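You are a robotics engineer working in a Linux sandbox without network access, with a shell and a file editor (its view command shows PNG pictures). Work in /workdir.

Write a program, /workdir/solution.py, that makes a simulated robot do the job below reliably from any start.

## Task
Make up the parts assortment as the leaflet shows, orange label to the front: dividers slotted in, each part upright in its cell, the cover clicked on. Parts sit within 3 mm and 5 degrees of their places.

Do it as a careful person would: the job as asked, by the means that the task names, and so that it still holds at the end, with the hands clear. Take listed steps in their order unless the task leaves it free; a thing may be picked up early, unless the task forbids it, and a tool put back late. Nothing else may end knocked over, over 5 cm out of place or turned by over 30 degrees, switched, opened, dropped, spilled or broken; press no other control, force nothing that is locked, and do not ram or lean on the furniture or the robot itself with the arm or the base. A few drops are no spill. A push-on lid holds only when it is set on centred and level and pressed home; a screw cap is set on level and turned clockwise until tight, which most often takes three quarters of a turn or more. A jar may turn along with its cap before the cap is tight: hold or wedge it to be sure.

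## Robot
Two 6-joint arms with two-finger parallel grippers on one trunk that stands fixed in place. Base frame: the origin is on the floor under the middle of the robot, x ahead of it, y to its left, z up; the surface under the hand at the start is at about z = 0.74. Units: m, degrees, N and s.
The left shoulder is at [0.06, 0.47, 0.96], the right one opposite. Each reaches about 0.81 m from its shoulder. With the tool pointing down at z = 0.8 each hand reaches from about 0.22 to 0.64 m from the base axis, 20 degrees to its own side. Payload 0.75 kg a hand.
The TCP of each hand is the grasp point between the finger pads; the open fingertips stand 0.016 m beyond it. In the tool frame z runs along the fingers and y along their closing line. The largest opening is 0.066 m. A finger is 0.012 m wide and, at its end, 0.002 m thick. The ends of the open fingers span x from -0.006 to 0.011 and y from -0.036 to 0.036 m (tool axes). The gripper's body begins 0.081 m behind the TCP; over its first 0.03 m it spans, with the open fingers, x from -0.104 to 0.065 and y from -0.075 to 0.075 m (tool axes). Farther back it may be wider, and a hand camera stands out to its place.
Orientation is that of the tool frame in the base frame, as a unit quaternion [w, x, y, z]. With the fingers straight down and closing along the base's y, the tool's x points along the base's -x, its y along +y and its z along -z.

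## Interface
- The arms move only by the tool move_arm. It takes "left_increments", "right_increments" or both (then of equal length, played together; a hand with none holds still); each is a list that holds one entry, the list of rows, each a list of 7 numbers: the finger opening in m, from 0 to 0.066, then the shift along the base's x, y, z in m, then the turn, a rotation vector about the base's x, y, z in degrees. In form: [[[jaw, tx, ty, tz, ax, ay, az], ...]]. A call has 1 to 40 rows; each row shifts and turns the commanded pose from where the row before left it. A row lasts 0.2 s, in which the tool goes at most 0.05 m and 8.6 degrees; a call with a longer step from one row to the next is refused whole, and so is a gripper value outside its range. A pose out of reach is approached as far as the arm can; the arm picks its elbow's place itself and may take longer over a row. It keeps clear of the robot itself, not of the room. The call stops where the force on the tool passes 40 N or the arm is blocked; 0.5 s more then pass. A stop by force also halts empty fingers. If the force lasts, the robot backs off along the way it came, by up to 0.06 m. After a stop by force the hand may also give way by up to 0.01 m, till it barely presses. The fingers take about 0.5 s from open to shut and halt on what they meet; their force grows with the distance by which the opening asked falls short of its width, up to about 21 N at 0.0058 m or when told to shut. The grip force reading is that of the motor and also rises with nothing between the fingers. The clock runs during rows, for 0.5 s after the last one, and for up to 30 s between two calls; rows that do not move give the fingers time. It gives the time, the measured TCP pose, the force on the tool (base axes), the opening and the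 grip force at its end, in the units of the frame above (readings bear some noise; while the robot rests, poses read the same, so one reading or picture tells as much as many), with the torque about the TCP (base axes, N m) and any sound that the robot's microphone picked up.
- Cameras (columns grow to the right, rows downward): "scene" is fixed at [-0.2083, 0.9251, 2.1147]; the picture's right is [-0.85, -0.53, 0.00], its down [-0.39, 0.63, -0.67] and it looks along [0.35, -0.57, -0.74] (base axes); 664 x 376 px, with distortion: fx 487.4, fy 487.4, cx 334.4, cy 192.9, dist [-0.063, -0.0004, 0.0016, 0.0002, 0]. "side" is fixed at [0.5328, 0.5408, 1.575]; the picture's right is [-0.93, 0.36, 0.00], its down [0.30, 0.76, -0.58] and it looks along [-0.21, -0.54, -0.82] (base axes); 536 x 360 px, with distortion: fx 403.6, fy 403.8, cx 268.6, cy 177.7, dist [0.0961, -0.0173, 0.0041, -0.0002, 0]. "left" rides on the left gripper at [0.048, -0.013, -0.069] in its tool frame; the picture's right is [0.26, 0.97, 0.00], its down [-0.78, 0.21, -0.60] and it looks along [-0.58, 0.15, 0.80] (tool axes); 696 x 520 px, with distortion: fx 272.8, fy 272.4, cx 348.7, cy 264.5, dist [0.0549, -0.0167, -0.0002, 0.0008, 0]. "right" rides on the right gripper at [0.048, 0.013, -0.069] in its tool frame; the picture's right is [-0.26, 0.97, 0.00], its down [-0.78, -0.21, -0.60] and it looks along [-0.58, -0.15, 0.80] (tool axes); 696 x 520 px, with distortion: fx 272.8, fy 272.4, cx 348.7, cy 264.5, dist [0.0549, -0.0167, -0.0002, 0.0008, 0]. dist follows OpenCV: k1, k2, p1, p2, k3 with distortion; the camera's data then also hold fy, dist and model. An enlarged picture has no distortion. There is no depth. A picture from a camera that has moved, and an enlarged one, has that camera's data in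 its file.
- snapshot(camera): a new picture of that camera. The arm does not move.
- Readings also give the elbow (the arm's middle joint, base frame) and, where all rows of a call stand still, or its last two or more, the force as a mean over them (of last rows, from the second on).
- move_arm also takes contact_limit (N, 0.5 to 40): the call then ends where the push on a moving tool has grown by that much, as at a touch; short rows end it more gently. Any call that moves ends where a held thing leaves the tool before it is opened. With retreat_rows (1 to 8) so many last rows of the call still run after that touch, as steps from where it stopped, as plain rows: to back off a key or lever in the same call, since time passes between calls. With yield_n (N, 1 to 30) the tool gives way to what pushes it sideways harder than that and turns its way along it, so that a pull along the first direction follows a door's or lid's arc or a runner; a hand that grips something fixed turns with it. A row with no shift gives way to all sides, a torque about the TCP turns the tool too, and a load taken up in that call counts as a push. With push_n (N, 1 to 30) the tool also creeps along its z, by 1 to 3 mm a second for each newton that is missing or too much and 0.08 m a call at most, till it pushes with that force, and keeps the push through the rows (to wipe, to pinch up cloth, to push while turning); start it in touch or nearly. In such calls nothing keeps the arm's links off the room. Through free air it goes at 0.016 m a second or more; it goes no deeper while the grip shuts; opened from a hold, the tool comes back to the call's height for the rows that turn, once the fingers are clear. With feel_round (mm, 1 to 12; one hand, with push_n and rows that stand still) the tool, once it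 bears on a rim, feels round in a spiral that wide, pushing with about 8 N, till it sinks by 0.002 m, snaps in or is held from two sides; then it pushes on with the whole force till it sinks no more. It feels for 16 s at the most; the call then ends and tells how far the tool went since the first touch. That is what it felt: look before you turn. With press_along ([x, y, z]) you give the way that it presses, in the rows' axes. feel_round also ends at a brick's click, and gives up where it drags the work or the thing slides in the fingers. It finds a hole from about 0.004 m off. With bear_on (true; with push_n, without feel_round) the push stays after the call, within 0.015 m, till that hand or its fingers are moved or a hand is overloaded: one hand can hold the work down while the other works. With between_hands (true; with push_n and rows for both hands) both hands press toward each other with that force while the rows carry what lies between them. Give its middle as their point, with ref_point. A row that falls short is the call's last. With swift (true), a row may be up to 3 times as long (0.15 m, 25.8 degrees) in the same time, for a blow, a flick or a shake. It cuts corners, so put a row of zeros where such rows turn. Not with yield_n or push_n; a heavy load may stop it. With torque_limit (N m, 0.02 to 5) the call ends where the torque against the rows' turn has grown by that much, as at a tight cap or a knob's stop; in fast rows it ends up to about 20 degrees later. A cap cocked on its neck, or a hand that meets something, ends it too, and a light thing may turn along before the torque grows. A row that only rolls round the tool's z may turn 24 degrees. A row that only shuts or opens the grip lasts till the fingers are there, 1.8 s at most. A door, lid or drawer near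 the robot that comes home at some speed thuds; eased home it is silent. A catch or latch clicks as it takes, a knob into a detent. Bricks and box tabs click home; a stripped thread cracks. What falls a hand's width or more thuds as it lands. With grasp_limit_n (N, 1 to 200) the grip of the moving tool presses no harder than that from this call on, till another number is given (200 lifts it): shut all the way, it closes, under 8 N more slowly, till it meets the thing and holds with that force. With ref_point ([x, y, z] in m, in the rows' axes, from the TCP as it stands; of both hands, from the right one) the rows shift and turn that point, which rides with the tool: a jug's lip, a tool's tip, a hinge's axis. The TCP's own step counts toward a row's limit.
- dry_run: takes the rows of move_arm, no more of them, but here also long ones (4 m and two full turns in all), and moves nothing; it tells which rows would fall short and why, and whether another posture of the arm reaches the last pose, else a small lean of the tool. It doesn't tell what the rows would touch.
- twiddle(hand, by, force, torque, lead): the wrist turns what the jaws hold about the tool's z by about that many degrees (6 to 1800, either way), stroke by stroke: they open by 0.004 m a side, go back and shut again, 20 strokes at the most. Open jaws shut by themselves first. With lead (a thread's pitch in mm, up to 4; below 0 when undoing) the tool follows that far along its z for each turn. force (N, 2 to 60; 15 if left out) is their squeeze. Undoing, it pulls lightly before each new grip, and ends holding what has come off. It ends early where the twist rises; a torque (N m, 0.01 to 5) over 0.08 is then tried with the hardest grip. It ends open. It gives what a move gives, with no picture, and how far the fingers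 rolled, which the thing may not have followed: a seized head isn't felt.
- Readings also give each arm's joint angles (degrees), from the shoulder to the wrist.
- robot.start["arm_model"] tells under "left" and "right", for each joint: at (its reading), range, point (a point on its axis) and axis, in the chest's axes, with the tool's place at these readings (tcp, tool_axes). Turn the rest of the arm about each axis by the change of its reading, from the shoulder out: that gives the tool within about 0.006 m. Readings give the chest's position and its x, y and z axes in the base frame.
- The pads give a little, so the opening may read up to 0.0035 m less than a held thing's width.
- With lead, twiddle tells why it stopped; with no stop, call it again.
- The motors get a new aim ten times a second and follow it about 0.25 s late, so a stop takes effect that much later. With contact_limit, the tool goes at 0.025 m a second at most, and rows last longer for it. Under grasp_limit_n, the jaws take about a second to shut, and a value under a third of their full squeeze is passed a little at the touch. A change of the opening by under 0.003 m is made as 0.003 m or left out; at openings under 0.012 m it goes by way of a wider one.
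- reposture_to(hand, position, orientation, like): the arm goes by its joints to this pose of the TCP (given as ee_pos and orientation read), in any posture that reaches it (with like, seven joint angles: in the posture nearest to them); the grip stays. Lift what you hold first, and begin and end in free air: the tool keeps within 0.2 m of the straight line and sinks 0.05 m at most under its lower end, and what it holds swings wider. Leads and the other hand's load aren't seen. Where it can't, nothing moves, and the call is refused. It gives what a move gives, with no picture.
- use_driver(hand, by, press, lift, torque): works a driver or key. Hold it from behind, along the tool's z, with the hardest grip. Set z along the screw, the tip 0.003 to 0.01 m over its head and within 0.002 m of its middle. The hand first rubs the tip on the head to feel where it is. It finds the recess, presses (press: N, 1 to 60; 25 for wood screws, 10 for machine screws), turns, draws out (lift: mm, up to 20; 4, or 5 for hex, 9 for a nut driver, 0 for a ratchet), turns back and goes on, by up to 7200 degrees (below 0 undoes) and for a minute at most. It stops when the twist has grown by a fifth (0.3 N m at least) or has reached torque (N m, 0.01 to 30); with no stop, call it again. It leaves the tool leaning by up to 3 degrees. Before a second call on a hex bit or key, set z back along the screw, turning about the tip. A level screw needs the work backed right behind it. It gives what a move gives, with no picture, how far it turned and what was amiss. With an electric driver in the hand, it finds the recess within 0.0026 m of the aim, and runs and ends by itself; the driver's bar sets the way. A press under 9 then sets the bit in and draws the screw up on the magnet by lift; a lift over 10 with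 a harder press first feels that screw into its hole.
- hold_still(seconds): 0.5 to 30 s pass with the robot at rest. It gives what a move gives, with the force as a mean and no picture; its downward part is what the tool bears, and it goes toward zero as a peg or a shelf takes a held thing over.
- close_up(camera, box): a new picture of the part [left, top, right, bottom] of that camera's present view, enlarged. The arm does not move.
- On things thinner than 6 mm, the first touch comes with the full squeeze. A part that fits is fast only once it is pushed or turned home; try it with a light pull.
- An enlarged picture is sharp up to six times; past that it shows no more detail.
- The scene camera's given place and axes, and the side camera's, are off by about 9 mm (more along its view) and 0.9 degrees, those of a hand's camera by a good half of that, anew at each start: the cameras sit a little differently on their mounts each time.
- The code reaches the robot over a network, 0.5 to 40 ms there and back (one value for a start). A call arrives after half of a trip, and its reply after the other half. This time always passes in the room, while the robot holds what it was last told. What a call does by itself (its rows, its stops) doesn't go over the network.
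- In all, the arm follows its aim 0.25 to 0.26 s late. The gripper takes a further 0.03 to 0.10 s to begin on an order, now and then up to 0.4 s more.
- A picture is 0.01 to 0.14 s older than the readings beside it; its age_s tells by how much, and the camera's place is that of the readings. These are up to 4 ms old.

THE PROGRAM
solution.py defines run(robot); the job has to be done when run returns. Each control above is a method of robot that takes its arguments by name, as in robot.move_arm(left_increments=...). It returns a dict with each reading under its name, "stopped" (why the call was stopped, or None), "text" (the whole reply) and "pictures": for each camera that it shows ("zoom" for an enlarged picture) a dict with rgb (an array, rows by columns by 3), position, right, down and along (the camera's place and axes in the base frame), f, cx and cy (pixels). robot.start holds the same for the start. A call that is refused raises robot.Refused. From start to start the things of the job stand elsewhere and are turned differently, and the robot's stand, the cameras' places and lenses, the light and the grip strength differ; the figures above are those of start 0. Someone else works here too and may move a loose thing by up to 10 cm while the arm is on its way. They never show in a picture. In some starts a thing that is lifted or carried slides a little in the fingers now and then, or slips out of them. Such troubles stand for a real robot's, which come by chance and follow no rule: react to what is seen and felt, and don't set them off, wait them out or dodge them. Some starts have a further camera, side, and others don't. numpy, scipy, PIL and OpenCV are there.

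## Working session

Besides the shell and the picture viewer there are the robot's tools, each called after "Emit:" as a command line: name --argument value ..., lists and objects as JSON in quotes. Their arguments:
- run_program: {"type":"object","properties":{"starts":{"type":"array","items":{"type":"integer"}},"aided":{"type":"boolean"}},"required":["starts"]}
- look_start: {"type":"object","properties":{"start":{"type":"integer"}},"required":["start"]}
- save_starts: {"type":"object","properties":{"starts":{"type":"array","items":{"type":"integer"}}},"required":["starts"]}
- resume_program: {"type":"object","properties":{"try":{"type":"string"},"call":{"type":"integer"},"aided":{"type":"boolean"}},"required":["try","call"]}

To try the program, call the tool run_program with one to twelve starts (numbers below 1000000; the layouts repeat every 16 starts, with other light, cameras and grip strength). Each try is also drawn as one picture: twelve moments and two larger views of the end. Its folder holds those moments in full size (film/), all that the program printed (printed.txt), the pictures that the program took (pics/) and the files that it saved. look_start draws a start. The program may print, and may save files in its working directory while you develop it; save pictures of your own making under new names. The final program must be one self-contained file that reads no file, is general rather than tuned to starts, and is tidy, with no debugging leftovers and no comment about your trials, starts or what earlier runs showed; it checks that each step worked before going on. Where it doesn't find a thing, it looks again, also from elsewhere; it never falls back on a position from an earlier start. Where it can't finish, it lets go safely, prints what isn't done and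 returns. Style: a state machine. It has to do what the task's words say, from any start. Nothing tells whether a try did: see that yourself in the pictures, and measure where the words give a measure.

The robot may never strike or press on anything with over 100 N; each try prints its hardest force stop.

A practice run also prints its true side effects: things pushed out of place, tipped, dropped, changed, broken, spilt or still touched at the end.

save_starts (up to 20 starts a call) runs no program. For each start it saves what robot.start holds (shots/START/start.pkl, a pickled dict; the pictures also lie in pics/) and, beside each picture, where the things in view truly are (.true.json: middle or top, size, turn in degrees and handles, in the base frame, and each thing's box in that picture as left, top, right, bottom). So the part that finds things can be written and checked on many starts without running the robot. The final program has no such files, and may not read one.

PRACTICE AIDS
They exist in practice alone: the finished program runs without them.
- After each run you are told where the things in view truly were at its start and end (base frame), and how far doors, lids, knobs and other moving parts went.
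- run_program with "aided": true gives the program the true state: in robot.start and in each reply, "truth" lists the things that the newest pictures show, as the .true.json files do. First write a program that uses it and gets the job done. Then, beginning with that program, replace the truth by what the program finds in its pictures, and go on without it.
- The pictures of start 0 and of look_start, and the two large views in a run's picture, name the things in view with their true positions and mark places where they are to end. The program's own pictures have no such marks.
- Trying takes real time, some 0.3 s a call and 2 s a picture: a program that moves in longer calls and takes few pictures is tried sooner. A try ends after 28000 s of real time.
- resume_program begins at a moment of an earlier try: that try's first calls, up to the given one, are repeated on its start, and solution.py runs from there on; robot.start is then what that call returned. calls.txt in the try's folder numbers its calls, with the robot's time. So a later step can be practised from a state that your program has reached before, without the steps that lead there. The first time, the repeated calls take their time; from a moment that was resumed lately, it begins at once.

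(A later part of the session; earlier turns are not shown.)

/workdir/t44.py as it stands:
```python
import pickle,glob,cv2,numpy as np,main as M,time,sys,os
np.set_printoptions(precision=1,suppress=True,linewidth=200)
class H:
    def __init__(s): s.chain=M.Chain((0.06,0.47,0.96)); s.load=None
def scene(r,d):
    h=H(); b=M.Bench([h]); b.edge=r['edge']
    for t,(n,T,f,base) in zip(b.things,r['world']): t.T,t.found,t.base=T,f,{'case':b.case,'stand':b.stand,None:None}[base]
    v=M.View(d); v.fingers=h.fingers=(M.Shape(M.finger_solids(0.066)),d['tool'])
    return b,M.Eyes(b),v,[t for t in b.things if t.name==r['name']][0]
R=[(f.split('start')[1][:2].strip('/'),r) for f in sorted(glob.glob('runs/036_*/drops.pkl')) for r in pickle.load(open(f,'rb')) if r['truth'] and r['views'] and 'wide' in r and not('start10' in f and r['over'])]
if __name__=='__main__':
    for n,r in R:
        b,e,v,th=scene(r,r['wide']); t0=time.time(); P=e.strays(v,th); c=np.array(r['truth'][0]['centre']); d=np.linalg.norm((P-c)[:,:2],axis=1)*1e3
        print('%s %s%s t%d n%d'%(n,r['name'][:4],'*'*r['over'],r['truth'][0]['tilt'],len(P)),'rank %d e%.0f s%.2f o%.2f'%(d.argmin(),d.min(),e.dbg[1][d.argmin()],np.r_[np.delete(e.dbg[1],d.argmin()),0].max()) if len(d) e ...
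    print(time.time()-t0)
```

```bash
cd /workdir && cat src/80_job.py
```

```text
# ------------------------------------------------------------------------------------------------ job

class Job:
    """The state machine. Each state is a method that returns the next one, or None at the end."""

    def __init__(self, robot):
        self.hands = [Hand(robot, side) for side in ("left", "right")]
        self.bench = Bench(self.hands)
        self.eyes, self.case = Eyes(self.bench), self.bench.case
        self.calibration = Calibration(self.hands)
        self.plan, self.path, self.trouble = None, None, None
        self.inspected, self.rounds = False, 0

    def run(self):
        state = self.find_case
        for _ in range(400):
            try:
                state = state()
            except self.hands[0].robot.Refused as refusal:
                state = self.fail(f"the robot refused a call: {refusal}") if state != self.give_up else None
            if state is None:
                return
        self.fail("it took too many steps")()

    def fail(self, trouble):
        self.trouble = trouble
        return self.give_up

    # moving about

    def go(self, hand, goal, opening=OPEN):
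        """Takes a hand to a pose, with the other hand at home. Returns why it was stopped, or None."""
        other = self.other(hand)
        home = lookout(other, HOME)
        away = np.linalg.norm(other.tool[:3, 3] - home[:3, 3]) > 0.03
        return away and self.travel(other, home) or self.travel(hand, goal, opening)

    def travel(self, hand, goal, opening=OPEN):
        """Moves a hand over all that is in the way."""
        hand.jaw = 0.0 if hand.load else min(opening, OPEN)
        start, points = hand.tool, gripper_shape(OPEN).points
        points = np.r_[points, apply(hand.hold, hand.load.shape.points)] if hand.load else points
        hang = -min((points @ T[2, :3]).min() for T in (start, goal))
        top = self.bench.height_between(start, goal, 0.07 + (hand.load.shape.radius if hand.load else 0.02), hand.load)
        unknown = not all(thing.found for thing in self.bench.things)
        return hand.travel(goal, max(top, TABLE_Z + 0.075 * unknown) + hang + 0.014)

    def other(self, hand):
        return self.hands[hand is self.hands[0]]

    @staticmethod
    def hover(tool, points, over):
        """The pose above `tool` at which these points, given in its frame, are clear of the height `over`."""
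        return lifted(tool, max(over + 0.014 - apply(tool, points)[:, 2].min(), 0.01))

    # getting to know the table

    def find_case(self):
        for spot, hand in itertools.product(LOOKOUTS, self.hands[::-1]):
            self.go(hand, lookout(hand, spot))
            view = hand.picture()
            for _, hint in suggestions(view, CASE, [standing(0, 0, yaw) for yaw in range(0, 180, 15)], WORK_AREA, most=2):
                tries = [Calibration(self.hands) for _ in range(2)]
                for calibration, yaw in zip(tries, (0, 90)):
                    calibration.new_place(hint @ standing(0, 0, yaw, 0))
                sightings = [calibration.measure(hand, [view], 0) for calibration in tries]
                best = np.argmax([sighting["score"] for sighting in sightings])
                if sightings[best]["score"] > 0.72:
                    self.calibration = tries[best]
                    self.calibration.sightings.append(sightings[best])
                    self.calibration.solve()
                    return self.calibrate
        return self.fail("the case was not found")

    def calibrate(self):
        """Each hand looks at its own fingers, and at the case from several sides."""
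        calibration = self.calibration
        for hand in self.hands[::-1]:
            seen, fingers = 0, False
            for away, aside in SIDES:
                fingers = fingers or calibration.add(hand, [hand.finger_picture()], None, 0.85)
                middle = apply(calibration.places[0], CASE.middle)
                vantage = self.eyes.vantage(hand, middle, away, hand.bearing(middle) + aside)
                if seen < 6 and vantage is not None and not self.go(hand, vantage):
                    seen += calibration.add(hand, [hand.picture()], 0, 0.6)
            if seen < 3 or not fingers:
                return self.fail(f"the {hand.side} camera could not be calibrated")
        calibration.revise()
        self.bench.relocate(self.case, calibration.places[0])
        return self.survey

    def survey(self):
        for spot, hand in [(spot, hand) for hand in self.hands for spot in LOOKOUTS[:1]]:
            self.go(hand, lookout(hand, spot))
            self.eyes.note_table_edge(hand.picture())
            self.eyes.scan(hand, self.missing())
        return self.search if self.search() == self.give_up else self.read_label

    def missing(self):
        return [thing for thing in self.bench.things if not thing.found and not (thing.base and not thing.base.found)]

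    def search(self):
        """Looks for what is missing, first round its last place and then from all lookouts."""
        for thing in self.missing():
            vantage = self.eyes.best_vantage(thing.middle, 0.27) if thing.T[0, 3] > 0 and not thing.found else None
            if vantage:
                self.go(*vantage)
                if not (thing.base and self.eyes.look_at(vantage[0], thing)):
                    self.eyes.scan(vantage[0], self.missing())
        for spots in (LOOKOUTS[1:3], LOOKOUTS[3:] + LOOKOUTS[:1]):
            for hand, spot in itertools.product(self.hands, spots):
                if self.missing():
                    self.go(hand, lookout(hand, spot))
                    self.eyes.scan(hand, self.missing())
        if self.missing():
            return self.fail("not found: " + ", ".join(thing.name for thing in self.missing()))
        return self.choose

    def read_label(self):
        """Tells the case's front from its back."""
        sides = sorted(self.case.T @ self.case.turns, key=lambda T: -T[0, 1])
        for aside, side, hand in itertools.product((0, 30, -30, 55, -55), sides, self.hands[::-1]):
            vantage = self.eyes.vantage(hand, apply(side, LABEL.middle), 0.24, yaw_of(side) + 90 + aside, least_pitch=15)
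            if vantage is not None and not self.go(hand, vantage) and self.eyes.measure(hand, self.case):
                side = min(self.case.T @ self.case.turns, key=lambda T: abs(wrap(yaw_of(T) - yaw_of(side))))
                shows = self.eyes.label_shows(hand, side)
                if shows is not None:
                    self.case.T = side if shows else side @ self.case.turns[1]
                    return self.choose
        return self.fail("the label was not found")

    # deciding

    def choose(self):
        bench, todo = self.bench, self.bench.todo
        if self.missing():
            return self.search
        if todo[0].tries > 7:
            return self.fail(f"the {todo[0].name} would not go into its place")
        if todo[0] is bench.cover and not self.inspected and not any(hand.load for hand in self.hands):
            return self.inspect
        if todo[0].kind == "part" and bench.in_cell(todo[0]):
            return self.check_part
        askew = abs(wrap(yaw_of(self.case.T) - FRONT)) > 7
        if askew or bench.strain(self.case.T, todo).max() > (3.5 if todo == bench.steps else 5):
            path, in_way = bench.route(todo)
            if path and (askew or distance(path[-1], self.case.T) > 0.012):
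                if in_way:
                    self.plan = bench.plan_aside(in_way[0], path, path[-1] @ in_way[0].seat)
                    return self.pick if self.plan else self.fail(f"the {in_way[0].name} is in the case's way")
                self.plan, self.path = bench.stroke(path)
                return self.drag if self.plan else self.fail("the case can't be gripped")
        thing = todo[0]
        holder = next((hand for hand in self.hands if hand.load is thing), None)
        goal = self.case.T @ thing.seat
        if holder:
            self.plan = bench.plan_held(holder, goal) or bench.plan_down(holder)
            return self.carry if self.plan else self.fail(f"the {thing.name} can't be brought to its place")
        self.plan = bench.plan(thing, goal)
        if thing.kind != "divider" and (not self.plan or self.plan.cost > 5 + 3 * thing.tries):
            aside = bench.plan_aside(thing, [], goal)
            self.plan = aside if aside and (not self.plan or aside.cost + 1.5 < self.plan.cost) else self.plan
        return self.pick if self.plan else self.fail(f"the {thing.name} can't be reached")

    # handling

    def approach(self):
        """Brings the open hand over the planned thing. Returns whether that is seen where the plan has it."""
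        _, hand, thing, grip, width, _ = self.plan
        planned, cloud = thing.T, self.bench.cloud(thing)
        play = next((play for play in (0.02, 0.015) if self.bench.gap(planned @ grip, width + play, cloud) > 0.004), 0.01)
        if self.go(hand, self.hover(planned @ grip, gripper_shape(OPEN).points, self.bench.top(thing) + 0.004), width + play):
            return False
        return self.eyes.look_at(hand, thing) and distance(thing.T, planned) < 0.012

    def grasp(self):
        """Sinks round the planned thing and closes the fingers. Returns whether they hold it."""
        _, hand, thing, grip, width, _ = self.plan
        tool = thing.T @ grip
        stopped = hand.line(lifted(tool, hand.tool[2, 3] - tool[2, 3] - 0.008), tool)
        if not stopped and (thing.base is self.case or self.eyes.measure(hand, thing, slide=0.0015, spin=1)):
            hand.settle(thing.T @ grip, near(0.0015, 0.0015), tries=4)
            hand.set_jaw(0, rows=3)
            if max(width - 0.012, 0.0008) < hand.width < width + 0.004:
                return True
        self.let_go(hand, width + 0.012)
        return False

    def take_up(self):
        """Notes that the planned thing is in the fingers, which have centred it."""
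        _, hand, thing, grip, _, _ = self.plan
        hand.load, hand.hold, thing.base = thing, inverse(hand.tool) @ thing.T, None
        hand.hold[1, 3] -= apply(hand.hold, apply(grip, PAD))[1]

    def let_go(self, hand, opening, pressing=True):
        """Opens the fingers and rises clear of the thing."""
        if pressing:
            hand.relax()
        hand.set_jaw(opening, rows=3)
        if hand.width < hand.jaw - 0.002:  # fingers that are spread in a cell would lift the case
            hand.set_jaw(hand.width - 0.003, rows=3)
        hand.load = None
        hand.line(lifted(hand.tool, 0.045))

    def drag(self):
        """Slides the case along the planned path, holding it by a wall."""
        hand, case = self.plan.hand, self.case
        case.tries += 1
        if case.tries > 12:
            return self.fail("the case would not go to its place")
        if not (self.approach() and self.grasp()):
            return self.choose
        hold = inverse(case.T) @ hand.tool
        height = case.T[2, 3] - TABLE_Z + 0.002
        hand.line(*(lifted(T @ hold, height) for T in self.path[1:]), step=0.012)
        reached = hand.tool @ inverse(hold)
        self.bench.relocate(case, standing(*reached[:2, 3], yaw_of(reached)))
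        self.let_go(hand, 0.014)
        vantage = self.eyes.vantage(hand, case.middle, 0.22)
        if vantage is not None:
            self.go(hand, vantage)
        self.eyes.look_at(hand, case, slide=0.008, spin=5)
        return self.choose

    def pick(self):
        hand, goal = self.plan.hand, self.plan.goal
        self.plan.thing.tries += 1
        if not (self.approach() and self.grasp()):
            return self.choose
        self.take_up()
        stopped = not hand.settle(lifted(hand.tool, 0.035), near(0.01, 0.004), tries=3)
        if not self.holds(hand):
            return self.lost
        self.plan = self.bench.plan_held(hand, goal)
        return self.carry if self.plan and not stopped else self.choose

    def holds(self, hand):
        """Whether the thing is still in the fingers; notes how it lies there."""
        if hand.width > 0.0008 and hand.load.kind != "divider":
            self.eyes.measure_load(hand)
        return hand.width > 0.0008

    def lost(self):
        """The thing is no longer in the fingers."""
        hand, thing = self.plan.hand, self.plan.thing
        self.let_go(hand, OPEN)
        thing.found = False
        return self.search

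    def carry(self):
        _, hand, thing, _, _, goal = self.plan
        into_case = distance(goal, self.case.T @ thing.seat) < 0.02
        over = self.bench.height_between(goal, goal, thing.shape.radius, thing)
        self.go(hand, self.hover(goal @ inverse(hand.hold), apply(hand.hold, thing.shape.points), over))
        if not self.holds(hand):
            return self.lost
        if into_case:
            planned = self.case.T
            if not self.eyes.look_at(hand, self.case) or distance(self.case.T, planned) > 0.012:
                return self.choose
            self.plan = self.plan._replace(goal=self.bench.seat(thing, goal))
            return self.lower if thing.kind == "part" else self.insert
        tool = goal @ inverse(hand.hold)
        hand.line(lifted(tool, 0.006))
        hand.line(lifted(tool, -0.002), free=False)
        self.let_go(hand, hand.width + 0.014)
        thing.T = goal
        self.eyes.look_at(hand, thing)
        return self.choose

    def take_aim(self):
        """Measures the case and the thing in the hand from close by. Returns the tool pose that seats it, or None."""
        _, hand, thing, _, _, goal = self.plan
        if not self.eyes.measure(hand, self.case, slide=0.002, spin=1):
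            return None
        if thing.kind == "part":
            self.eyes.measure_load(hand)
        elif not self.eyes.measure_load(hand, self.eyes.side_view(self.other(hand))):
            return None
        self.plan = self.plan._replace(goal=self.bench.seat(thing, goal))
        return self.plan.goal @ inverse(hand.hold)

    def lower(self):
        """Sets a part down in the middle of its cell."""
        _, hand, thing, _, _, goal = self.plan
        planned = goal @ inverse(hand.hold)
        hand.settle(lifted(planned, hand.tool[2, 3] - planned[2, 3] - 0.004), near(0.002, 0.01), tries=3)
        tool = None if hand.line(lifted(planned, 0.004)) else self.take_aim()
        if tool is None or distance(tool, planned) > 0.006:
            return self.withdraw
        hand.trim(lifted(self.plan.goal, 0.0018), 0.0008)
        return self.release

    def insert(self):
        """Lowers a divider into its slots, or the cover over the case's wall, while the other hand watches."""
        _, hand, thing, _, _, goal = self.plan
        helper, depth = self.other(hand), RIM - thing.seat[2, 3]
        watch = self.eyes.vantage(helper, self.case.middle, 0.41, -55 * np.sign(helper.chain.shoulder[1]), above=-22)
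        if watch is not None:
            self.travel(helper, watch)
        tool, offset, hand.snapped = goal @ inverse(hand.hold), 0.0005 * hand.inward, False
        for across in (0, 0, 0.0008, -0.0008, 0.0004, -0.0004):
            hand.line(lifted(tool, depth + 0.008))
            tool = self.take_aim()
            if tool is None:
                break
            aim = shifted(tool, offset + across * goal[:3, 1])
            hand.settle(lifted(aim, depth + 0.0035), near(0.0012, 0.003, lever=0.08), tries=8)
            hand.wiggle(lifted(aim, depth - 0.008), 0.45, rows=14)
            tool = self.take_aim()
            if tool is None:
                break
            if self.stands_over(thing) < depth - 0.003 and self.push_home(hand, tool):
                return self.release
            downhill = (thing.T[:3, 2] - self.case.T[:3, 2]) * (1, 1, 0)
            offset += 0.0007 * unit(downhill) * (np.linalg.norm(downhill) > 0.025) * (1 if thing.kind == "divider" else -1)
        return self.withdraw

    def push_home(self, hand, tool):
        """Pushes a divider down to the floor, or the cover until it is heard to snap. Returns whether it got there."""
        if hand.load.kind == "divider":
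            hand.line(lifted(tool, -0.004), free=False)
            return hand.tool[2, 3] < tool[2, 3] + 0.002
        for depth in np.arange(0.014, 0.045, 0.005):
            if hand.snapped or hand.line(shifted(tool, depth * (0.28 * hand.inward - UP)), step=0.004, free=False):
                break
        return hand.snapped

    def stands_over(self, thing):
        """How far the highest end of a thing is above its planned place."""
        return np.max(apply(thing.T, thing.shape.points)[:, 2] - apply(self.plan.goal, thing.shape.points)[:, 2])

    def withdraw(self):
        hand = self.plan.hand
        self.plan.thing.tries += 1
        hand.line(lifted(hand.tool, 0.05))
        return self.choose if self.holds(hand) else self.lost

    def release(self):
        _, hand, thing, _, _, goal = self.plan
        thing.placing, is_part = self.plan._replace(grip=inverse(hand.hold), width=hand.width), thing.kind == "part"
        self.let_go(hand, hand.width + (0.009 if is_part else 0.012), pressing=not is_part)
        thing.T, thing.base, self.inspected = goal, self.case, False
        return self.choose if is_part else self.check_fit

    # checking

    def check_fit(self):
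        """Sees whether a divider or the cover is home."""
        hand, thing = self.plan.hand, self.plan.thing
        if self.eyes.look_at(hand, thing, slide=0.0015, spin=1.5):
            seat = self.bench.seat(thing, thing.T)
            _, across, up = apply(inverse(seat), thing.T[:3, 3])
            thing.seated = abs(across) < (0.002 if thing.kind == "divider" else 0.004) and up < 0.003 and tilt_of(inverse(seat) @ thing.T) < 3
            thing.T = seat if thing.seated else thing.T
        return self.finish if thing.kind == "cover" else self.choose

    def check_part(self):
        """Measures the next part in its cell from above."""
        thing = self.bench.todo[0]
        vantage = self.eyes.best_vantage(thing.middle, 0.165)
        if not vantage:
            return self.fail(f"the {thing.name} can't be seen in its cell")
        self.go(*vantage)
        if not self.eyes.look_at(vantage[0], thing, slide=0.0015, spin=1.5):
            return self.search
        seat = self.bench.seat(thing, thing.T)
        off, turned = np.linalg.norm(thing.T[:2, 3] - seat[:2, 3]), abs(wrap(yaw_of(seat) - yaw_of(thing.T))) * bool(thing.period)
        self.plan = self.bench.plan_shift(thing)
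        lenient = not self.plan or thing.tries > 4
        thing.seated = off < (0.003 if lenient else 0.002 if self.rounds else 0.0016) and turned < (4.5 if lenient else 3)
        if thing.seated:
            return self.choose
        return self.adjust if self.plan else self.fail(f"the {thing.name} can't be reached in its cell")

    def adjust(self):
        """Shifts a part that stands off the middle of its cell by as much as the check found."""
        _, hand, thing, _, _, goal = self.plan
        correction = inverse(thing.T) @ goal
        thing.tries += 1
        if not (self.approach() and self.grasp()):
            return self.choose
        self.plan = self.plan._replace(goal=thing.T @ correction)
        self.take_up()
        hand.line(lifted(hand.tool, 0.004))
        hand.trim(lifted(self.plan.goal, 0.0018), 0.0007)
        return self.release

    def inspect(self):
        """Has all parts checked once more before the cover closes them in."""
        for thing in self.bench.steps:
            thing.seated &= thing.kind != "part"
        self.inspected, self.rounds = True, self.rounds + 1
        return self.choose

    # ending

    def finish(self):
        self.go(self.hands[0], lookout(self.hands[0], HOME))
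        print("The assortment is made up." if self.bench.cover.seated else "The cover snapped on, but it is not seen in its place.")

    def give_up(self):
        for hand in self.hands:
            if hand.load:
                self.let_go(hand, OPEN)
        self.go(self.hands[0], lookout(self.hands[0], HOME))
        print(f"Stopped because {self.trouble}.")
        print("Not done:", ", ".join(thing.name for thing in self.bench.todo))


def run(robot):
    Job(robot).run()
```

```bash
cd /workdir && cat src/20_models.py src/30_vision.py
```

```text
# --------------------------------------------------------------------------------------------- things

TABLE_BLUE, MIRROR = (100, 130, 170), (170, 225, 300)
GREY, WHITE, STEEL, DARK, BLACK = (190, 192, 192), (225, 230, 235), (205, 210, 215), (60, 60, 58), (38, 38, 40)
ORANGE, WOOD = (220, 120, 50), (195, 170, 118)
FLOOR, LEDGE, RIM = 0.004, 0.014, 0.024
PAD = np.array([0.002, 0.0, 0.008])  # where the fingers grip, in the tool frame
INNER, WALL, OUTER, SLOT = (81.0, 75.0), (83.6, 77.6), (88.4, 82.4), (27.5, 25.5)


def case_solids():
    """The long axis is x, and the label is on the side that faces -y."""
    solids = [block(-INNER[0], INNER[0], -INNER[1], INNER[1], 2.5, 4)]
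    rib = [(1.8, 4), (1.8, 21), (3.3, 24), (5, 24), (5, 4)]
    for quarter in range(4):
        a, b = quarter % 2, 1 - quarter % 2
        pieces = [block(-OUTER[a], OUTER[a], WALL[b], OUTER[b], 2.5, 14), block(-WALL[a], WALL[a], INNER[b], WALL[b], 2.5, 24)]
        for slot, side in itertools.product((-SLOT[a], SLOT[a]), (-1, 1)):
            pieces.append(prism([(slot + side * x, z) for x, z in rib], 1.5) + (0, INNER[b] - 1.5, 0))
        solids += [piece @ turn(2, 90 * quarter).T for piece in pieces]
    return [(solid, GREY) for solid in solids]


def divider_solids(white):
    """White dividers are notched from above, orange ones from below."""
    end, a, b = INNER[not white] - 0.5, SLOT[not white] - 1.9, SLOT[not white] + 1.9
    mouth, neck, back = (20, 18, 0) if white else (0, 2, 20)
    middle = [(side * x, z) for side in (-1, 1) for x, z in ((a, back), (a, neck), (a - 1.3, mouth))]
    bridge = [(a, back), (b, back), (b, 10), (a, 10)]
    wing = [(b, back), (b, neck), (b + 1.3, mouth), (end - 2, 20), (end, 18), (end, 2), (end - 2, 0)]
    outlines = [middle] + [[(side * x, z) for x, z in outline] for outline in (bridge, wing) for side in (-1, 1)]
    return [(prism(outline, 1.6), WHITE if white else ORANGE) for outline in outlines]


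def capacitor_solids(body, seal, height):
    terminals = [(disc(2.8, height + z0, height + z1, sides=10, at=(x, 0)), colour)
                 for x in (-7, 7) for z0, z1, colour in ((0, 3.2, (110, 110, 100)), (3.2, 3.7, STEEL))]
    return body + [(disc(seal, height - 1, height + 0.2), DARK)] + terminals


def heat_sink_solids():
    fins = [(block(x - 0.93, x + 0.93, -18, 18, z0, z1), colour) for x in np.linspace(-17.1, 17.1, 7)
            for z0, z1, colour in ((4.6, 34.8, (126, 88, 34)), (34.8, 35, (205, 170, 48)))]
    return [(block(-18, 18, -18, 18, 0, 4.6), (120, 85, 25))] + fins


def cover_solids():
    """The clear hood, in the colour that it gives to the table, and the handle."""
    handle = bar(35, 7.05, 51, 71, 2.9)
    return [(block(-87.5, 87.5, -81.5, 81.5, 0, 51), (117, 133, 155)),
            (handle[handle[:, 2] < 69.6], (150, 160, 175)), (handle[handle[:, 2] > 69.4], (186, 194, 200))]


def finger_solids(opening):
    """Both fingers in the tool frame."""
    tip, root = block(-2.7, 7.2, 0.2, 1.9, 16.3, 16.3), block(-27.2, 22.7, 6.6, 28.8, -55, -55)
    finger, knuckle = np.concatenate([tip[::2], root[::2]]), block(0, 26, 5, 27.5, -61, -43.5)
    return [((solid + (0, 500 * opening, 0)) * (1, side, 1), (5, 5, 5)) for solid in (finger, knuckle) for side in (1, -1)]


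@functools.lru_cache(maxsize=64)
def gripper_shape(opening):
    """The fingers, the camera and the gripper's body in the tool frame."""
    housing = [block(-32, 26, -75, 75, -81, -55), block(36, 65, -26, 26, -81, -57), block(-110, 65, -75, 75, -160, -81)]
    return Shape(finger_solids(opening) + [(solid, BLACK) for solid in housing])


def placed_solids(solids, T):
    return [(corners @ T[:3, :3].T + 1000 * T[:3, 3], colour) for corners, colour in solids]


def grips_for(holds, pitches):
    """Tool poses for the holds, the widths there and what they cost. Flat grips may stop short, to reach farther."""
    grips = [(pose(np.divide(point, 1000), tool_axes(yaw + flip, pitch)) @ pose(-PAD - short * UP), width / 1000,
              (pitch / 30) ** 2 + abs(skew) / 3 + 500 * short)
             for point, yaw, width, skew in holds for flip in (0, 180) for pitch in pitches
             for short in ((0, 0.005) if 45 < pitch < 60 and width > 20 else (0,))]
    return [np.array(column) for column in zip(*grips)] or ((), (), ())


class Thing:
    """A thing of the job: how it looks, how it is gripped, where it belongs and what is known of it.

    `period` is the turn that leaves it looking the same (0: any). Each of the `holds` is a point for the pads,
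    the direction of the tool, the width there and how askew that is. `seat` is its pose in the case. `T` is its
    pose as last seen, and `base` is the case or the stand if it rests on one of them. The first `clear` solids
    hide nothing.
    """

    def __init__(self, name, kind, solids, period, holds=(), seat=None, clear=0, shiny=False):
        self.name, self.kind, self.solids, self.period, self.seat = name, kind, solids, period, seat
        self.shape = Shape(solids, shiny, clear)
        self.opaque = Shape(solids[clear:]) if clear else self.shape
        self.turns = np.array([standing(0, 0, yaw, 0) for yaw in range(0, 360, period or 15)])
        self.grips, self.widths, self.costs = grips_for(holds, range(0, 57, 7))
        self.all_round = grips_for([hold for hold in holds if not hold[3]], range(-126, 127, 7))[:2]
        self.T, self.base, self.found, self.seated, self.tries = standing(0, 0), None, False, False, 0
        self.upset = False  # whether it lies otherwise than upright on the table or in its place
        self.placing = None  # the plan by which it was set into the case

    @property
    def middle(self):
        return apply(self.T, self.shape.middle)

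    def attitudes(self, tilt):
        """Rotations that tilt the thing by so much, in all directions and about all its sides."""
        rolls = range(0, self.period or 1, 90 if tilt == 90 else 45 if tilt else 30)
        headings = range(0, 360 if tilt else 1, 30)
        return [turn(2, heading) @ turn(1, tilt) @ turn(2, roll) for heading in headings for roll in rolls]

    def grips_at(self, T):
        """The grips for the thing at this pose, the widths there and what they cost."""
        if tilt_of(T) < 8:
            return self.grips, self.widths, self.costs
        grips, widths = self.all_round
        slope, rise = np.degrees(np.arcsin((T @ grips)[:, 2, 1:3].T.clip(-1, 1)))
        keep = (rise < -33) & (np.abs(slope) < 25)
        return grips[keep], widths[keep], (((rise + 90) / 45) ** 2 + (slope / 10) ** 2)[keep]


def part(name, column, row, height, widths, solids, period=0, shiny=False):
    """Columns count from the left and rows from the back, with the label at the front."""
    seat = standing((column - 1) * SLOT[0] / 500, (1 - row) * SLOT[1] / 500, z=FLOOR)
    if np.isscalar(widths):
        holds = [((0, 0, height), yaw, widths, 0) for yaw in range(0, 180, 15)]
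    else:
        holds = [((0, 0, height), yaw + skew, width + abs(skew) / 3, skew) for yaw, width in widths.items() for skew in range(-36, 37, 12)]
    return Thing(name, "part", solids, period, holds, seat, shiny=shiny)


def divider(white, side):
    seat = standing(0, side * SLOT[1] / 1000, 0, FLOOR) if white else standing(side * SLOT[0] / 1000, 0, 90, FLOOR)
    return Thing("white divider" if white else "orange divider", "divider", divider_solids(white), 180, [((0, 0, 18), 0, 3, 0)], seat)


def empty_case():
    holds = [((x, side * (INNER[1] + 1.3), 22.5), 0, 2.5, 0) for x in (-55, 0, 55) for side in (-1, 1)]
    holds += [((side * (INNER[0] + 1.3), y, 22.5), 90, 2.5, 0) for y in (-51, 0, 51) for side in (-1, 1)]
    case = Thing("case", "case", case_solids(), 180, holds)
    case.opaque = Shape(case.solids[1:])  # the floor must not hide the feet of what stands on it
    return case


def leaflet():
    """The things that go into the case, in the leaflet's order."""
    dividers = [divider(white, side) for white in (True, False) for side in (1, -1)]
    parts = [
        part("yellow transformer", 2, 0, 31, {0: 36, 90: 41}, period=180, solids=[
            (bar(13.9, 18, 1.8, 36.6, 2), (250, 225, 70)), (block(-20.5, 20.5, -7.9, 7.9, 0, 35.7), (80, 100, 130)),
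            (block(-20.5, 20.5, -7.9, 7.9, 35.7, 36), (127, 128, 130))]),
        part("red spool", 1, 0, 30, 38, [
            (disc(19, 0, 3.1), BLACK), (disc(17.2, 3.1, 32.9), (235, 42, 42)), (disc(19, 32.9, 36), (218, 55, 50)),
            (disc(5, 35, 36.2, sides=16), DARK)]),
        part("silver capacitor", 0, 0, 33, 35, period=180, solids=capacitor_solids(
            [(disc(17.5, 0, 42.4), MIRROR), (capped(17.5, 42.3, 43.9, 1.5), STEEL)], 14.7, 43.9)),
        part("pink capacitor", 2, 1, 29, 33, period=180, solids=capacitor_solids(
            [(capped(16.6, 0, 38.3, 1.5), (235, 105, 165))], 13.5, 38.3)),
        part("copper choke", 1, 1, 26, 34, [
            (disc(17.5, 0, 4.5), DARK), (disc(16.85, 4.5, 33.4), (134, 76, 44)), (disc(16.85, 33.4, 33.7), (200, 110, 42)),
            (disc(9.9, 33.7, 36.3), (102, 102, 102))]),
        part("green lamp", 0, 1, 28, 34, [
            (disc(16.1, 0, 19.8), BLACK), (disc(17.25, 19.8, 23.8), MIRROR), (disc(17.25, 23.8, 24.1), STEEL),
            (capped(16.1, 24.1, 42.3, 5.7), (40, 198, 75))]),
        part("gold heat sink", 0, 2, 30.5, {0: 36, 90: 36}, heat_sink_solids(), period=180, shiny=True),
        part("cream rheostat", 1, 2, 24, 38, [
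            (capped(19.15, 0, 30, 1.6), (235, 224, 186)), (disc(5.3, 30, 35.8), (205, 170, 60)),
            (disc(2.9, 35.8, 45.6, sides=12), (190, 190, 190))]),
        part("black knob", 2, 2, 26, 31, [
            (lathe((20.1, 0), (20.1, 1.7), (19.1, 3), (15.7, 6)), BLACK), (capped(15.7, 1.7, 33.8, 1), BLACK),
            (disc(11.2, 33, 34.1), (172, 168, 160))])]
    cover = Thing("cover", "cover", cover_solids(), 180, [((0, 0, 63.5), 0, 14, 0)], standing(0, 0, z=LEDGE),
                  clear=1, shiny=True)
    return dividers + parts + [cover]


GROOVES = [standing(0, y, z=0.004) for y in (-0.0495, -0.0165, 0.0165, 0.0495)]
STAND = [(block(-45.1, 45.1, -62.1, 62.1, 0, 11), WOOD)]
LABEL = Shape([(block(-48, 48, -OUTER[1] - 0.2, -OUTER[1], 3.5, 13), ORANGE)])
CASE = Shape(case_solids())
DECK = Shape([(block(-200, 168, -600, 600, 770, 836), DARK)])  # the plate on which the arms stand


# --------------------------------------------------------------------------------------------- vision

def opponent(rgb):
    """Log brightness and two log colour ratios: differences of these ignore exposure and colour cast."""
    mix = np.float32([[0.25, 0.25, 0.25], [0.7, 0, -0.7], [-0.5, 1, -0.5]])
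    return np.log(np.asarray(rgb, np.float32) + 20) @ mix.T


def trace(bodies, eye, rays):
    """Depth, expected colour and body number (-1: the table) along rays from the eye."""
    depth = np.where(rays[:, 2] < -1e-3, (TABLE_Z - eye[2]) / np.minimum(rays[:, 2], -1e-3), 9.0)
    colour, owner = np.tile(np.float64(TABLE_BLUE), (len(rays), 1)), np.full(len(rays), -1)
    for number, (shape, T) in enumerate(bodies):
        reach, face = shape.cast(apply(inverse(T), eye), rays @ T[:3, :3])
        hit = reach < np.where(owner < 0, np.inf, depth)
        light = 0.5 + 0.5 * np.clip(shape.normals[face[hit]] @ T[2, :3], 0, 1)
        depth[hit], owner[hit] = reach[hit], number
        colour[hit] = shape.colours[shape.solid[face[hit]]] * light[:, None]
    return depth, colour, owner


class View:
    """A picture without distortion and the pose of its camera (x right, y down, z along)."""

    def __init__(self, picture, camera=None):
        self.focal = np.array([picture["f"], picture.get("fy", picture["f"])], float)
        self.centre = np.array([picture["cx"], picture["cy"]], float)
        self.rgb, self.border = np.ascontiguousarray(picture["rgb"]), 4
        if picture.get("dist") is not None:
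            K = np.array([[self.focal[0], 0, self.centre[0]], [0, self.focal[1], self.centre[1]], [0, 0, 1]])
            maps = cv2.initUndistortRectifyMap(K, np.array(picture["dist"], float), None, K, self.rgb.shape[1::-1], cv2.CV_32FC1)
            self.rgb = cv2.remap(self.rgb, *maps, cv2.INTER_LINEAR, borderMode=cv2.BORDER_REPLICATE)
            self.border = 16
        axes = np.array([picture["right"], picture["down"], picture["along"]], float).T
        self.camera = pose(picture["position"], Rotation.from_matrix(axes).as_matrix()) if camera is None else camera
        self.size = np.array(self.rgb.shape[1::-1])
        self.tones = opponent(cv2.GaussianBlur(self.rgb.astype(np.float32), (0, 0), 0.8))

    def tints(self):
        """The tones as they would be if the table had its usual colour."""
        tones = self.tones[::4, ::4].reshape(-1, 3)
        table = tones[(tones[:, 1] < -0.12) & (tones[:, 0] > 3)]
        return self.tones - (np.median(table, axis=0) - opponent(TABLE_BLUE) if len(table) > 200 else 0)

    def hidden(self):
        """A mask of what the fingers hide."""
        mask, (shape, tool) = np.zeros(self.size[::-1], np.uint8), self.fingers
        for corners in apply(tool, shape.points).reshape(-1, 8, 3):
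            cv2.fillConvexPoly(mask, cv2.convexHull(np.clip(self.pixels(corners), -3e4, 3e4).astype(np.int32)), 255)
        return cv2.dilate(mask, np.ones((7, 7)))

    @property
    def eye(self):
        return self.camera[:3, 3]

    def pixels(self, points):
        local = apply(inverse(self.camera), points)
        return local[..., :2] / np.maximum(local[..., 2:], 1e-4) * self.focal + self.centre

    def rays(self, pixels):
        flat = (np.asarray(pixels, float) - self.centre) / self.focal
        return unit(np.concatenate([flat, np.ones_like(flat[..., :1])], axis=-1) @ self.camera[:3, :3].T)

    def on_plane(self, pixels, z):
        rays = self.rays(pixels)
        return self.eye + rays * (z - self.eye[2]) / np.minimum(rays[..., 2:], -1e-3)

    def shows(self, pixels):
        return np.all((pixels >= self.border) & (pixels < self.size - self.border), axis=-1)

    def sample(self, pixels, image=None):
        """Interpolated values at an array (rows, columns, 2) of pixels."""
        image = self.tones if image is None else image
        return cv2.remap(image, pixels.astype(np.float32), None, cv2.INTER_LINEAR, borderMode=cv2.BORDER_REPLICATE)


class Outline:
    """The edges of a shape that a view should show, with the colour step expected across each."""

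    def __init__(self, view, shape, T, others, count):
        eye = apply(inverse(T), view.eye)
        scale = view.focal[0] / np.linalg.norm(eye - shape.middle)
        local, along, crease = shape.edge_points(eye, 5 / scale)
        points = apply(T, local)
        pixels = view.pixels(points)
        index = np.flatnonzero(view.shows(pixels))
        index = index[np.linspace(0, len(index) - 1, min(len(index), 3 * count)).astype(int)]
        points, pixels = points[index], pixels[index]
        tangent = unit(view.pixels(points + 1e-4 * along[index] @ T[:3, :3].T) - pixels)
        normal = tangent[:, ::-1] * (1, -1)
        rays = view.rays(np.concatenate([pixels + 0.7 * normal, pixels - 0.7 * normal]))
        depth, colour, owner = (a.reshape(2, len(index), *a.shape[1:])
                                for a in trace([(shape, T)] + others, view.eye, rays))
        step = opponent(colour[0]) - opponent(colour[1])
        reach = np.linalg.norm(points - view.eye, axis=1)
        front = np.where(depth[0] < depth[1], owner[0], owner[1])
        slack = np.where(crease[index], 0.0006, 0.006) + 3 / scale
        keep = (np.abs(depth - reach).min(axis=0) < slack) & (depth.min(axis=0) > reach - slack) & (front <= 0)
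        keep &= np.linalg.norm(step, axis=1) > 0.12
        step[:, 0] -= np.clip(0.85 * step[:, 0], -0.35, 0.35)  # shadows make small steps in brightness unsure
        two_way = shape.shiny & (owner == 0).all(axis=0)
        step[two_way] = (1, 0, 0)
        self.view, self.T, self.two_way = view, T, two_way[keep]
        self.points, self.pixels, self.normal, self.step = points[keep], pixels[keep], normal[keep], unit(step[keep])

    def jacobian(self):
        """Pixels that each point moves across its edge for a unit twist of the shape."""
        axes = self.view.camera[:3, :3]
        local = (self.points - self.view.eye) @ axes
        gain = self.normal * self.view.focal / local[:, 2:]
        push = np.c_[gain, -np.sum(gain * local[:, :2], axis=1) / local[:, 2]] @ axes.T
        return np.c_[push, np.cross(self.points - self.T[:3, 3], push)]

    def candidates(self, reach):
        """Offsets and strengths of the best matching edges within reach pixels of each point."""
        offsets = np.arange(-reach - 2, reach + 3)
        line = self.pixels[:, None] + offsets[:, None] * self.normal[:, None]
        aside = 1.5 * (self.normal[:, ::-1] * (1, -1))[:, None]
        profile = sum(self.view.sample(line + k * aside) for k in (-1, 0, 1)) / 3
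        slope = (profile[:, 2:] - profile[:, :-2]) / 2
        match = np.einsum("ijk,ik->ij", slope, self.step)
        match[self.two_way] = np.abs(match[self.two_way])
        left, middle, right = match[:, :-2], match[:, 1:-1], match[:, 2:]
        likeness = middle / (np.linalg.norm(slope[:, 1:-1], axis=2) + 1e-6)
        strength = np.tanh((middle / 0.03) ** 2) * np.clip(2 * likeness, 0, 1) * (middle > left) * (middle >= right)
        place = offsets[2:-2] + np.clip(0.5 * (left - right) / np.minimum(left - 2 * middle + right, -1e-9), -1, 1)
        best = np.argsort(-strength * (1 + 0.2 * np.tanh(middle / 0.1)), axis=1)[:, :2 + reach // 12]
        return np.take_along_axis(place, best, 1), np.take_along_axis(strength, best, 1)

    def best_shifts(self, reach, most):
        """The shifts in the picture, within reach pixels, at which the outline as a whole matches best."""
        stride = max(2.0, reach / 22)
        smooth = cv2.GaussianBlur(self.view.tones, (0, 0), 0.8 * stride)
        slopes = np.dstack([np.gradient(smooth, axis=1), np.gradient(smooth, axis=0)]) * stride
        steps = np.arange(-reach, reach + 1e-6, stride)
        shifts = np.stack(np.meshgrid(steps, steps), axis=-1)
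        few = slice(None, None, max(1, len(self.pixels) // 150))
        where = np.rint(self.pixels[few, None] + shifts.reshape(-1, 2)).astype(int)
        inside = self.view.shows(where)
        where *= inside[..., None]
        wanted = (self.normal[few, :, None] * self.step[few, None]).reshape(-1, 6).astype(np.float32)
        match = np.einsum("ijk,ik->ij", slopes[where[..., 1], where[..., 0]], wanted)
        match[self.two_way[few]] = np.abs(match[self.two_way[few]])
        score = (np.tanh(match / 0.08) * inside).mean(axis=0).reshape(shifts.shape[:2])
        peaks = score == ndimage.maximum_filter(score, 5)
        order = np.argsort(-score[peaks])[:most]
        return shifts[peaks][order][score[peaks][order] >= 0.6 * score.max()]


class Fit:
    """The pose of a shape that best explains the edges in views taken from one place.

    The guess may be wrong by a twist of covariance `spread`. `score` is the share of the expected edges
    that were found, `weight` the inverse covariance of the measured pose.
    """

    def __init__(self, views, shape, guess, spread, others=(), enough=0.85):
        self.views, self.shape, self.guess, self.others = views, shape, guess, list(others)
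        self.root = np.linalg.cholesky(spread + 1e-10 * np.eye(6))
        self.random = np.random.default_rng(0)
        self.T, self.score, self.weight, self.points = guess, 0.0, np.zeros((6, 6)), 0
        starts = self.starts(spread)
        for start, reach in starts + [(None, 22), (None, 14)] * bool(starts):
            T, score, weight, points = self.refine(self.T if start is None else start, reach)
            if score > self.score:
                self.T, self.score, self.weight, self.points = T, score, weight, points
            if score > enough:
                break

    def starts(self, spread):
        """Poses to refine, with how many pixels their edges may be off: the guess, shifted to its best matches."""
        outline = Outline(self.views[0], self.shape, self.guess, self.others, 200)
        if len(outline.points) < 15:
            return []
        view, middle, J = outline.view, outline.points.mean(axis=0), outline.jacobian()
        motion = np.c_[np.eye(3), -np.cross(np.eye(3), middle - self.guess[:3, 3])]
        gain = (view.pixels(middle + 1e-4 * np.eye(3)) - view.pixels(middle)).T / 1e-4 @ motion
        scatter = gain @ spread @ gain.T
        far = min(2.5 * np.sqrt(np.linalg.eigvalsh(scatter)[-1]), 0.45 * view.size[1])
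        follow = spread @ gain.T @ np.linalg.inv(scatter + np.eye(2))
        rest = spread if far < 12 else spread - follow @ gain @ spread
        reach = int(np.clip(3.5 * np.sqrt(np.sum(J @ rest * J) / len(J)), 10, 48))
        if far < 12:
            return [(self.guess, reach)]
        starts = []
        for shift in outline.best_shifts(far, 3):
            T = self.guess
            for _ in range(3):
                seen = view.pixels(apply(T @ inverse(self.guess), middle)) - view.pixels(middle)
                T = moved(T, follow @ (shift - seen))
            starts.append((T, reach))
        return starts

    def refine(self, T, reach):
        for stage in [r for r in (reach, reach * 2 // 3, reach // 3) if r > 7] + [7, 4]:
            outlines = [Outline(view, self.shape, T, self.others, 200 if stage > 7 else 500) for view in self.views]
            outlines = [outline for outline in outlines if len(outline.points)]
            if sum(len(outline.points) for outline in outlines) < 15:
                return T, 0.0, None, 0
            jacobian = np.concatenate([outline.jacobian() for outline in outlines])
            place, strength = map(np.concatenate, zip(*(outline.candidates(stage) for outline in outlines)))
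            twist, found = self.align(T, jacobian, place, strength, stage)
            T = moved(T, twist)
        return T, found.mean(), min(1.0, 60 / len(found)) * (jacobian.T * found) @ jacobian, len(found)

    def align(self, T, jacobian, place, strength, reach):
        """The twist that puts most points on a candidate edge, annealed from many random beginnings."""
        J, tries = jacobian @ self.root, 1 if reach <= 4 else 2 * reach
        so_far = np.linalg.solve(self.root, twist_between(self.guess, T))
        scatter = np.linalg.inv(J.T @ J / len(J) / (0.25 * reach) ** 2 + np.eye(6))
        u = self.random.standard_normal((tries, 6)) @ np.linalg.cholesky(scatter).T
        u[0] = 0
        finest = max(0.8, reach / 20)
        products = (J[:, :, None] * J[:, None]).reshape(-1, 36)
        for width in np.geomspace(0.3 * reach, finest, 8):
            miss = (place - (u @ J.T)[..., None]).astype(np.float32)
            pull = strength * np.exp(-0.5 * (miss / np.float32(width)) ** 2)
            pull *= strength.max(axis=1)[:, None] / (pull.sum(axis=2, keepdims=True) + 0.1)
            trust = min(1.0, 60 / len(J)) / max(width / 2, 1.0) ** 2
            normal = trust * (pull.sum(axis=2) @ products).reshape(-1, 6, 6) + np.eye(6)
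            u = u + np.linalg.solve(normal, (trust * (pull * miss).sum(axis=2) @ J - u - so_far)[..., None])[..., 0]
        found = (strength * np.exp(-0.5 * ((place - (u @ J.T)[..., None]) / (2 * finest)) ** 2)).max(axis=2)
        best = np.argmax(found.mean(axis=1) - 0.004 * np.sum((u + so_far) ** 2, axis=1))
        return self.root @ u[best], found[best]
```

```bash
cd /workdir && cat src/50_hand.py | sed -n 1,150p; cat t45.py
```

```text
# ----------------------------------------------------------------------------------------------- hand

ERRORS = 15  # six joint offsets, the shift of the arm's foot and the twist of the camera on its mount


class Hand(Drive):
    """An arm with its gripper and camera, in true poses: the readings corrected by the calibrated errors."""

    def __init__(self, robot, side):
        super().__init__(robot, side)
        self.lens = robot.start["pictures"][side]
        self.drawn_mount = inverse(self.tool_reading(robot.start)) @ View(self.lens).camera
        self.errors = np.zeros(ERRORS)
        self.load, self.hold = None, None  # the thing in the fingers and its pose in the tool frame

    @property
    def mount(self):
        return moved(self.drawn_mount, self.errors[9:])

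    def tool_at(self, joints):
        return shifted(self.chain.forward(joints + np.degrees(self.errors[:6])), self.errors[6:9])

    def joints_for(self, tool):
        return self.chain.solve(shifted(tool, -self.errors[6:9])) - np.degrees(self.errors[:6])

    @property
    def tool(self):
        return self.tool_at(self.joints)

    @property
    def width(self):
        return self.read("grip_width")

    @property
    def inward(self):
        """The level direction from the tool to the shoulder. A hand that is blocked from below gives way against it."""
        return unit((self.chain.shoulder - self.tool[:3, 3]) * (1, 1, 0))

    @property
    def fingers(self):
        return Shape(finger_solids(self.width)), self.tool

    def bearing(self, point):
        """The direction of a point from the shoulder."""
        x, y, _ = point - self.chain.shoulder
        return np.degrees(np.arctan2(y, x))

    def margin(self, tools):
        """Degrees by which the joints stay within their comfortable ranges at these poses."""
        joints = self.joints_for(tools)
        return np.minimum(joints - JOINT_LOW, JOINT_HIGH - joints).min(axis=-1)

    def effort(self, tools, least=0.3):
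        """How awkward it is to reach these poses from above; infinite where it can't be done."""
        margin = np.minimum(self.margin(tools), self.margin(lifted(tools, 0.07)))
        tight = (np.maximum(18 - margin, 0) / 9) ** 2 + 2 * np.maximum(2.5 - margin, 0)
        twisted = np.sum((self.joints_for(tools)[..., 3::2] / (130, 170)) ** 2, axis=-1)
        return np.where((margin > least) & (tools[..., 2, 2] < -0.47), tight + twisted, np.inf)

    def error_twists(self, joints, origin):
        """How each of the errors displaces a thing that the camera sees at origin."""
        frames, tool = self.chain.frames(joints + np.degrees(self.errors[:6])), self.tool_at(joints)
        axes = np.array([F[:3, k] for F, k in zip(frames, JOINT_AXES)] + list(tool[:3, :3].T))
        pivots = np.array([F[:3, 3] + self.errors[6:9] for F in frames] + [(tool @ self.mount)[:3, 3]] * 3)
        turns = np.c_[np.cross(axes, origin - pivots), axes].T
        return np.c_[turns[:, :6], np.eye(6, 3), np.eye(6, 3) @ tool[:3, :3], turns[:, 6:]]

    def line(self, *goals, step=0.02, **options):
        """Moves along straight lines through the goals."""
        path, start = [], self.tool
        for goal in goals:
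            twist = twist_between(start, goal)
            count = int(max(np.linalg.norm(twist[:3]) / step, np.linalg.norm(twist[3:]) / (5 * step))) + 1
            path += [self.joints_for(moved(start, twist * k / count)) for k in range(1, count + 1)]
            start = goal
        stopped = self.follow(path, **options)
        if self.load:
            self.load.T = self.tool @ self.hold
        return stopped

    def travel(self, goal, height):
        """Rises to the height, swings over by the joints and sinks to the goal."""
        start = self.tool
        above = [lifted(T, max(0.0, height - T[2, 3])) for T in (start, goal)]
        first, last = (self.chain.solve(T) for T in above)
        count = int(np.max(np.abs(last - first) / (3.5, 3.5, 5, 7, 7, 7))) + 1
        swing = [self.chain.forward(first + (last - first) * k / count) for k in range(1, count)]
        swing = [lifted(T, max(0.0, height - T[2, 3])) for T in swing]
        return self.line(above[0], *swing, above[1], goal, step=0.036)

    def wiggle(self, goal, degrees, rows):
        """Moves slowly to the goal while the wrist circles, which works a thing into a close fit."""
        start, wrist = self.tool, pose((0, 0, HAND))
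        circle = [pose(rotation=rotation_matrix(turn(2, 72 * k) @ (degrees, 0, 0))) for k in range(1, rows)] + [pose()]
        return self.line(*(blend(start, goal, (k + 1) / rows) @ inverse(wrist) @ T @ wrist for k, T in enumerate(circle)), free=False)

    def settle(self, goal, good, tries=6):
        """Goes to the goal again and again until the miss, a twist, is good."""
        for _ in range(tries):
            if good(twist_between(self.tool, goal)):
                return True
            if self.line(goal):
                return False
        return good(twist_between(self.tool, goal))

    def trim(self, goal, within, tries=24):
        """Brings the load's foot to the goal. The wrist makes the small level corrections: it lands closer than the arm."""
        for attempt in range(tries):
            miss, joints = twist_between(self.tool @ self.hold, goal), self.joints
            level = abs(miss[2]) < 0.0017 and np.linalg.norm(miss[3:5]) < 0.022
            if level and np.linalg.norm(miss[:2]) + 0.01 * abs(miss[5]) < within * (1 + attempt / tries):
                return True
            J = self.error_twists(joints, self.load.T[:3, 3])[(0, 1, 5), 3:6]
            turns = np.degrees(np.linalg.lstsq(J, miss[[0, 1, 5]], rcond=None)[0])
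            by_wrist = level and np.abs(turns).max() < 1.3
            if self.line(self.tool_at(joints + np.r_[0, 0, 0, turns]) if by_wrist else goal @ inverse(self.hold)):
                break
        return False

    def facing(self, target, away, yaw, pitch, above=15):
        """The tool pose that shows the target from so far away, so many degrees above the picture's middle."""
        camera = pose(rotation=tool_axes(yaw, pitch)) @ self.mount
        ray = camera[:3, :3] @ turn(0, above) @ UP
        return pose(np.asarray(target) - away * ray - camera[:3, 3], tool_axes(yaw, pitch))

    def picture(self, points=None):
        """A new view, enlarged round the points if they are given."""
        if points is None:
            picture = self.robot.snapshot(camera=self.side)["pictures"][self.side]
        else:
            picture = self.robot.close_up(camera=self.side, box=self.box_round(points))["pictures"]["zoom"]
        view = View(picture)
        view.joints = self.chain.solve(view.camera @ inverse(self.drawn_mount))
        return self.placed(view)

    def finger_picture(self):
        """An enlarged view of the open fingers, all in one black, so that only their outline shows."""
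        view = self.picture(apply(self.tool, [(0, 0.05, 0.016), (0, -0.05, 0.016)]))
        view.tones[..., 0] = np.maximum(view.tones[..., 0], np.percentile(view.tones[..., 0], 60) - 0.7)
        return view

    def placed(self, view):
        """Gives a view its camera's true pose and the fingers that hide part of it."""
        tool = self.tool_at(view.joints)
        view.camera, view.fingers = tool @ self.mount, (Shape(finger_solids(self.width)), tool)
        return view

    def box_round(self, points):
from t44 import *
os.chdir('/tmp'); sys.path.insert(0,'/workdir'); import hook; os.chdir('/workdir')
from multiprocessing import Pool
def one(k):
    n,r=R[k]; w,z=r['views'][0]; b,e,v,th=scene(r,w); t0=time.time(); c=np.array(r['truth'][0]['centre']); P=e.strays(v,th); p=P[np.linalg.norm(P-c,axis=1).argmin()] if len(P) else c
    b,e,v,th=scene(r,z); f=e.lying_fit(v,th,p); tt=r['truth'][0]['tilt']
    q=lambda g:g.score*g.colour**.5
    other=max([g for g in e.dbg if g.T[:3,2]@f.T[:3,2]<0.85],key=q)
    im=cv2.resize(hook.overlay(v,f.shape,f.T,f.others)[60:460,148:548],(200,200),interpolation=cv2.INTER_AREA); cv2.putText(im,'%d %s t%d/%.0f'%(k,r['name'][:4],tt,M.tilt_of(f.T)),(2,14),0,0.45,(0,255,255))
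    return '%d %s%s t%d/%.0f e%.2f c%.2f z%.0f (2nd t%.0f e%.2f c%.2f) %.0fs%s'%(k,r['name'][:4],'*'*r['over'],tt,M.tilt_of(f.T),f.score,f.colour,1e3*(M.apply(f.T,f.shape.middle)[2]-c[2]),M.tilt_of(other.T),other.score,other.colour,time.time()-t0,' WRONG' if abs(tt-M.tilt_of(f.T))>8 else ''),im
if __name__=='__main__':
    ks=[int(a) for a in sys.argv[1:]] or range(len(R))
    with Pool(2) as p: out=p.map(one,ks,1)
    print(' | '.join(o[0] for o in out)); ims=[o[1] for o in out]
    while len(ims)%7: ims.append(ims[0]*0)
    cv2.imwrite('my/m.png',np.vstack([np.hstack(ims[i:i+7]) for i in range(0,len(ims),7)]))
```

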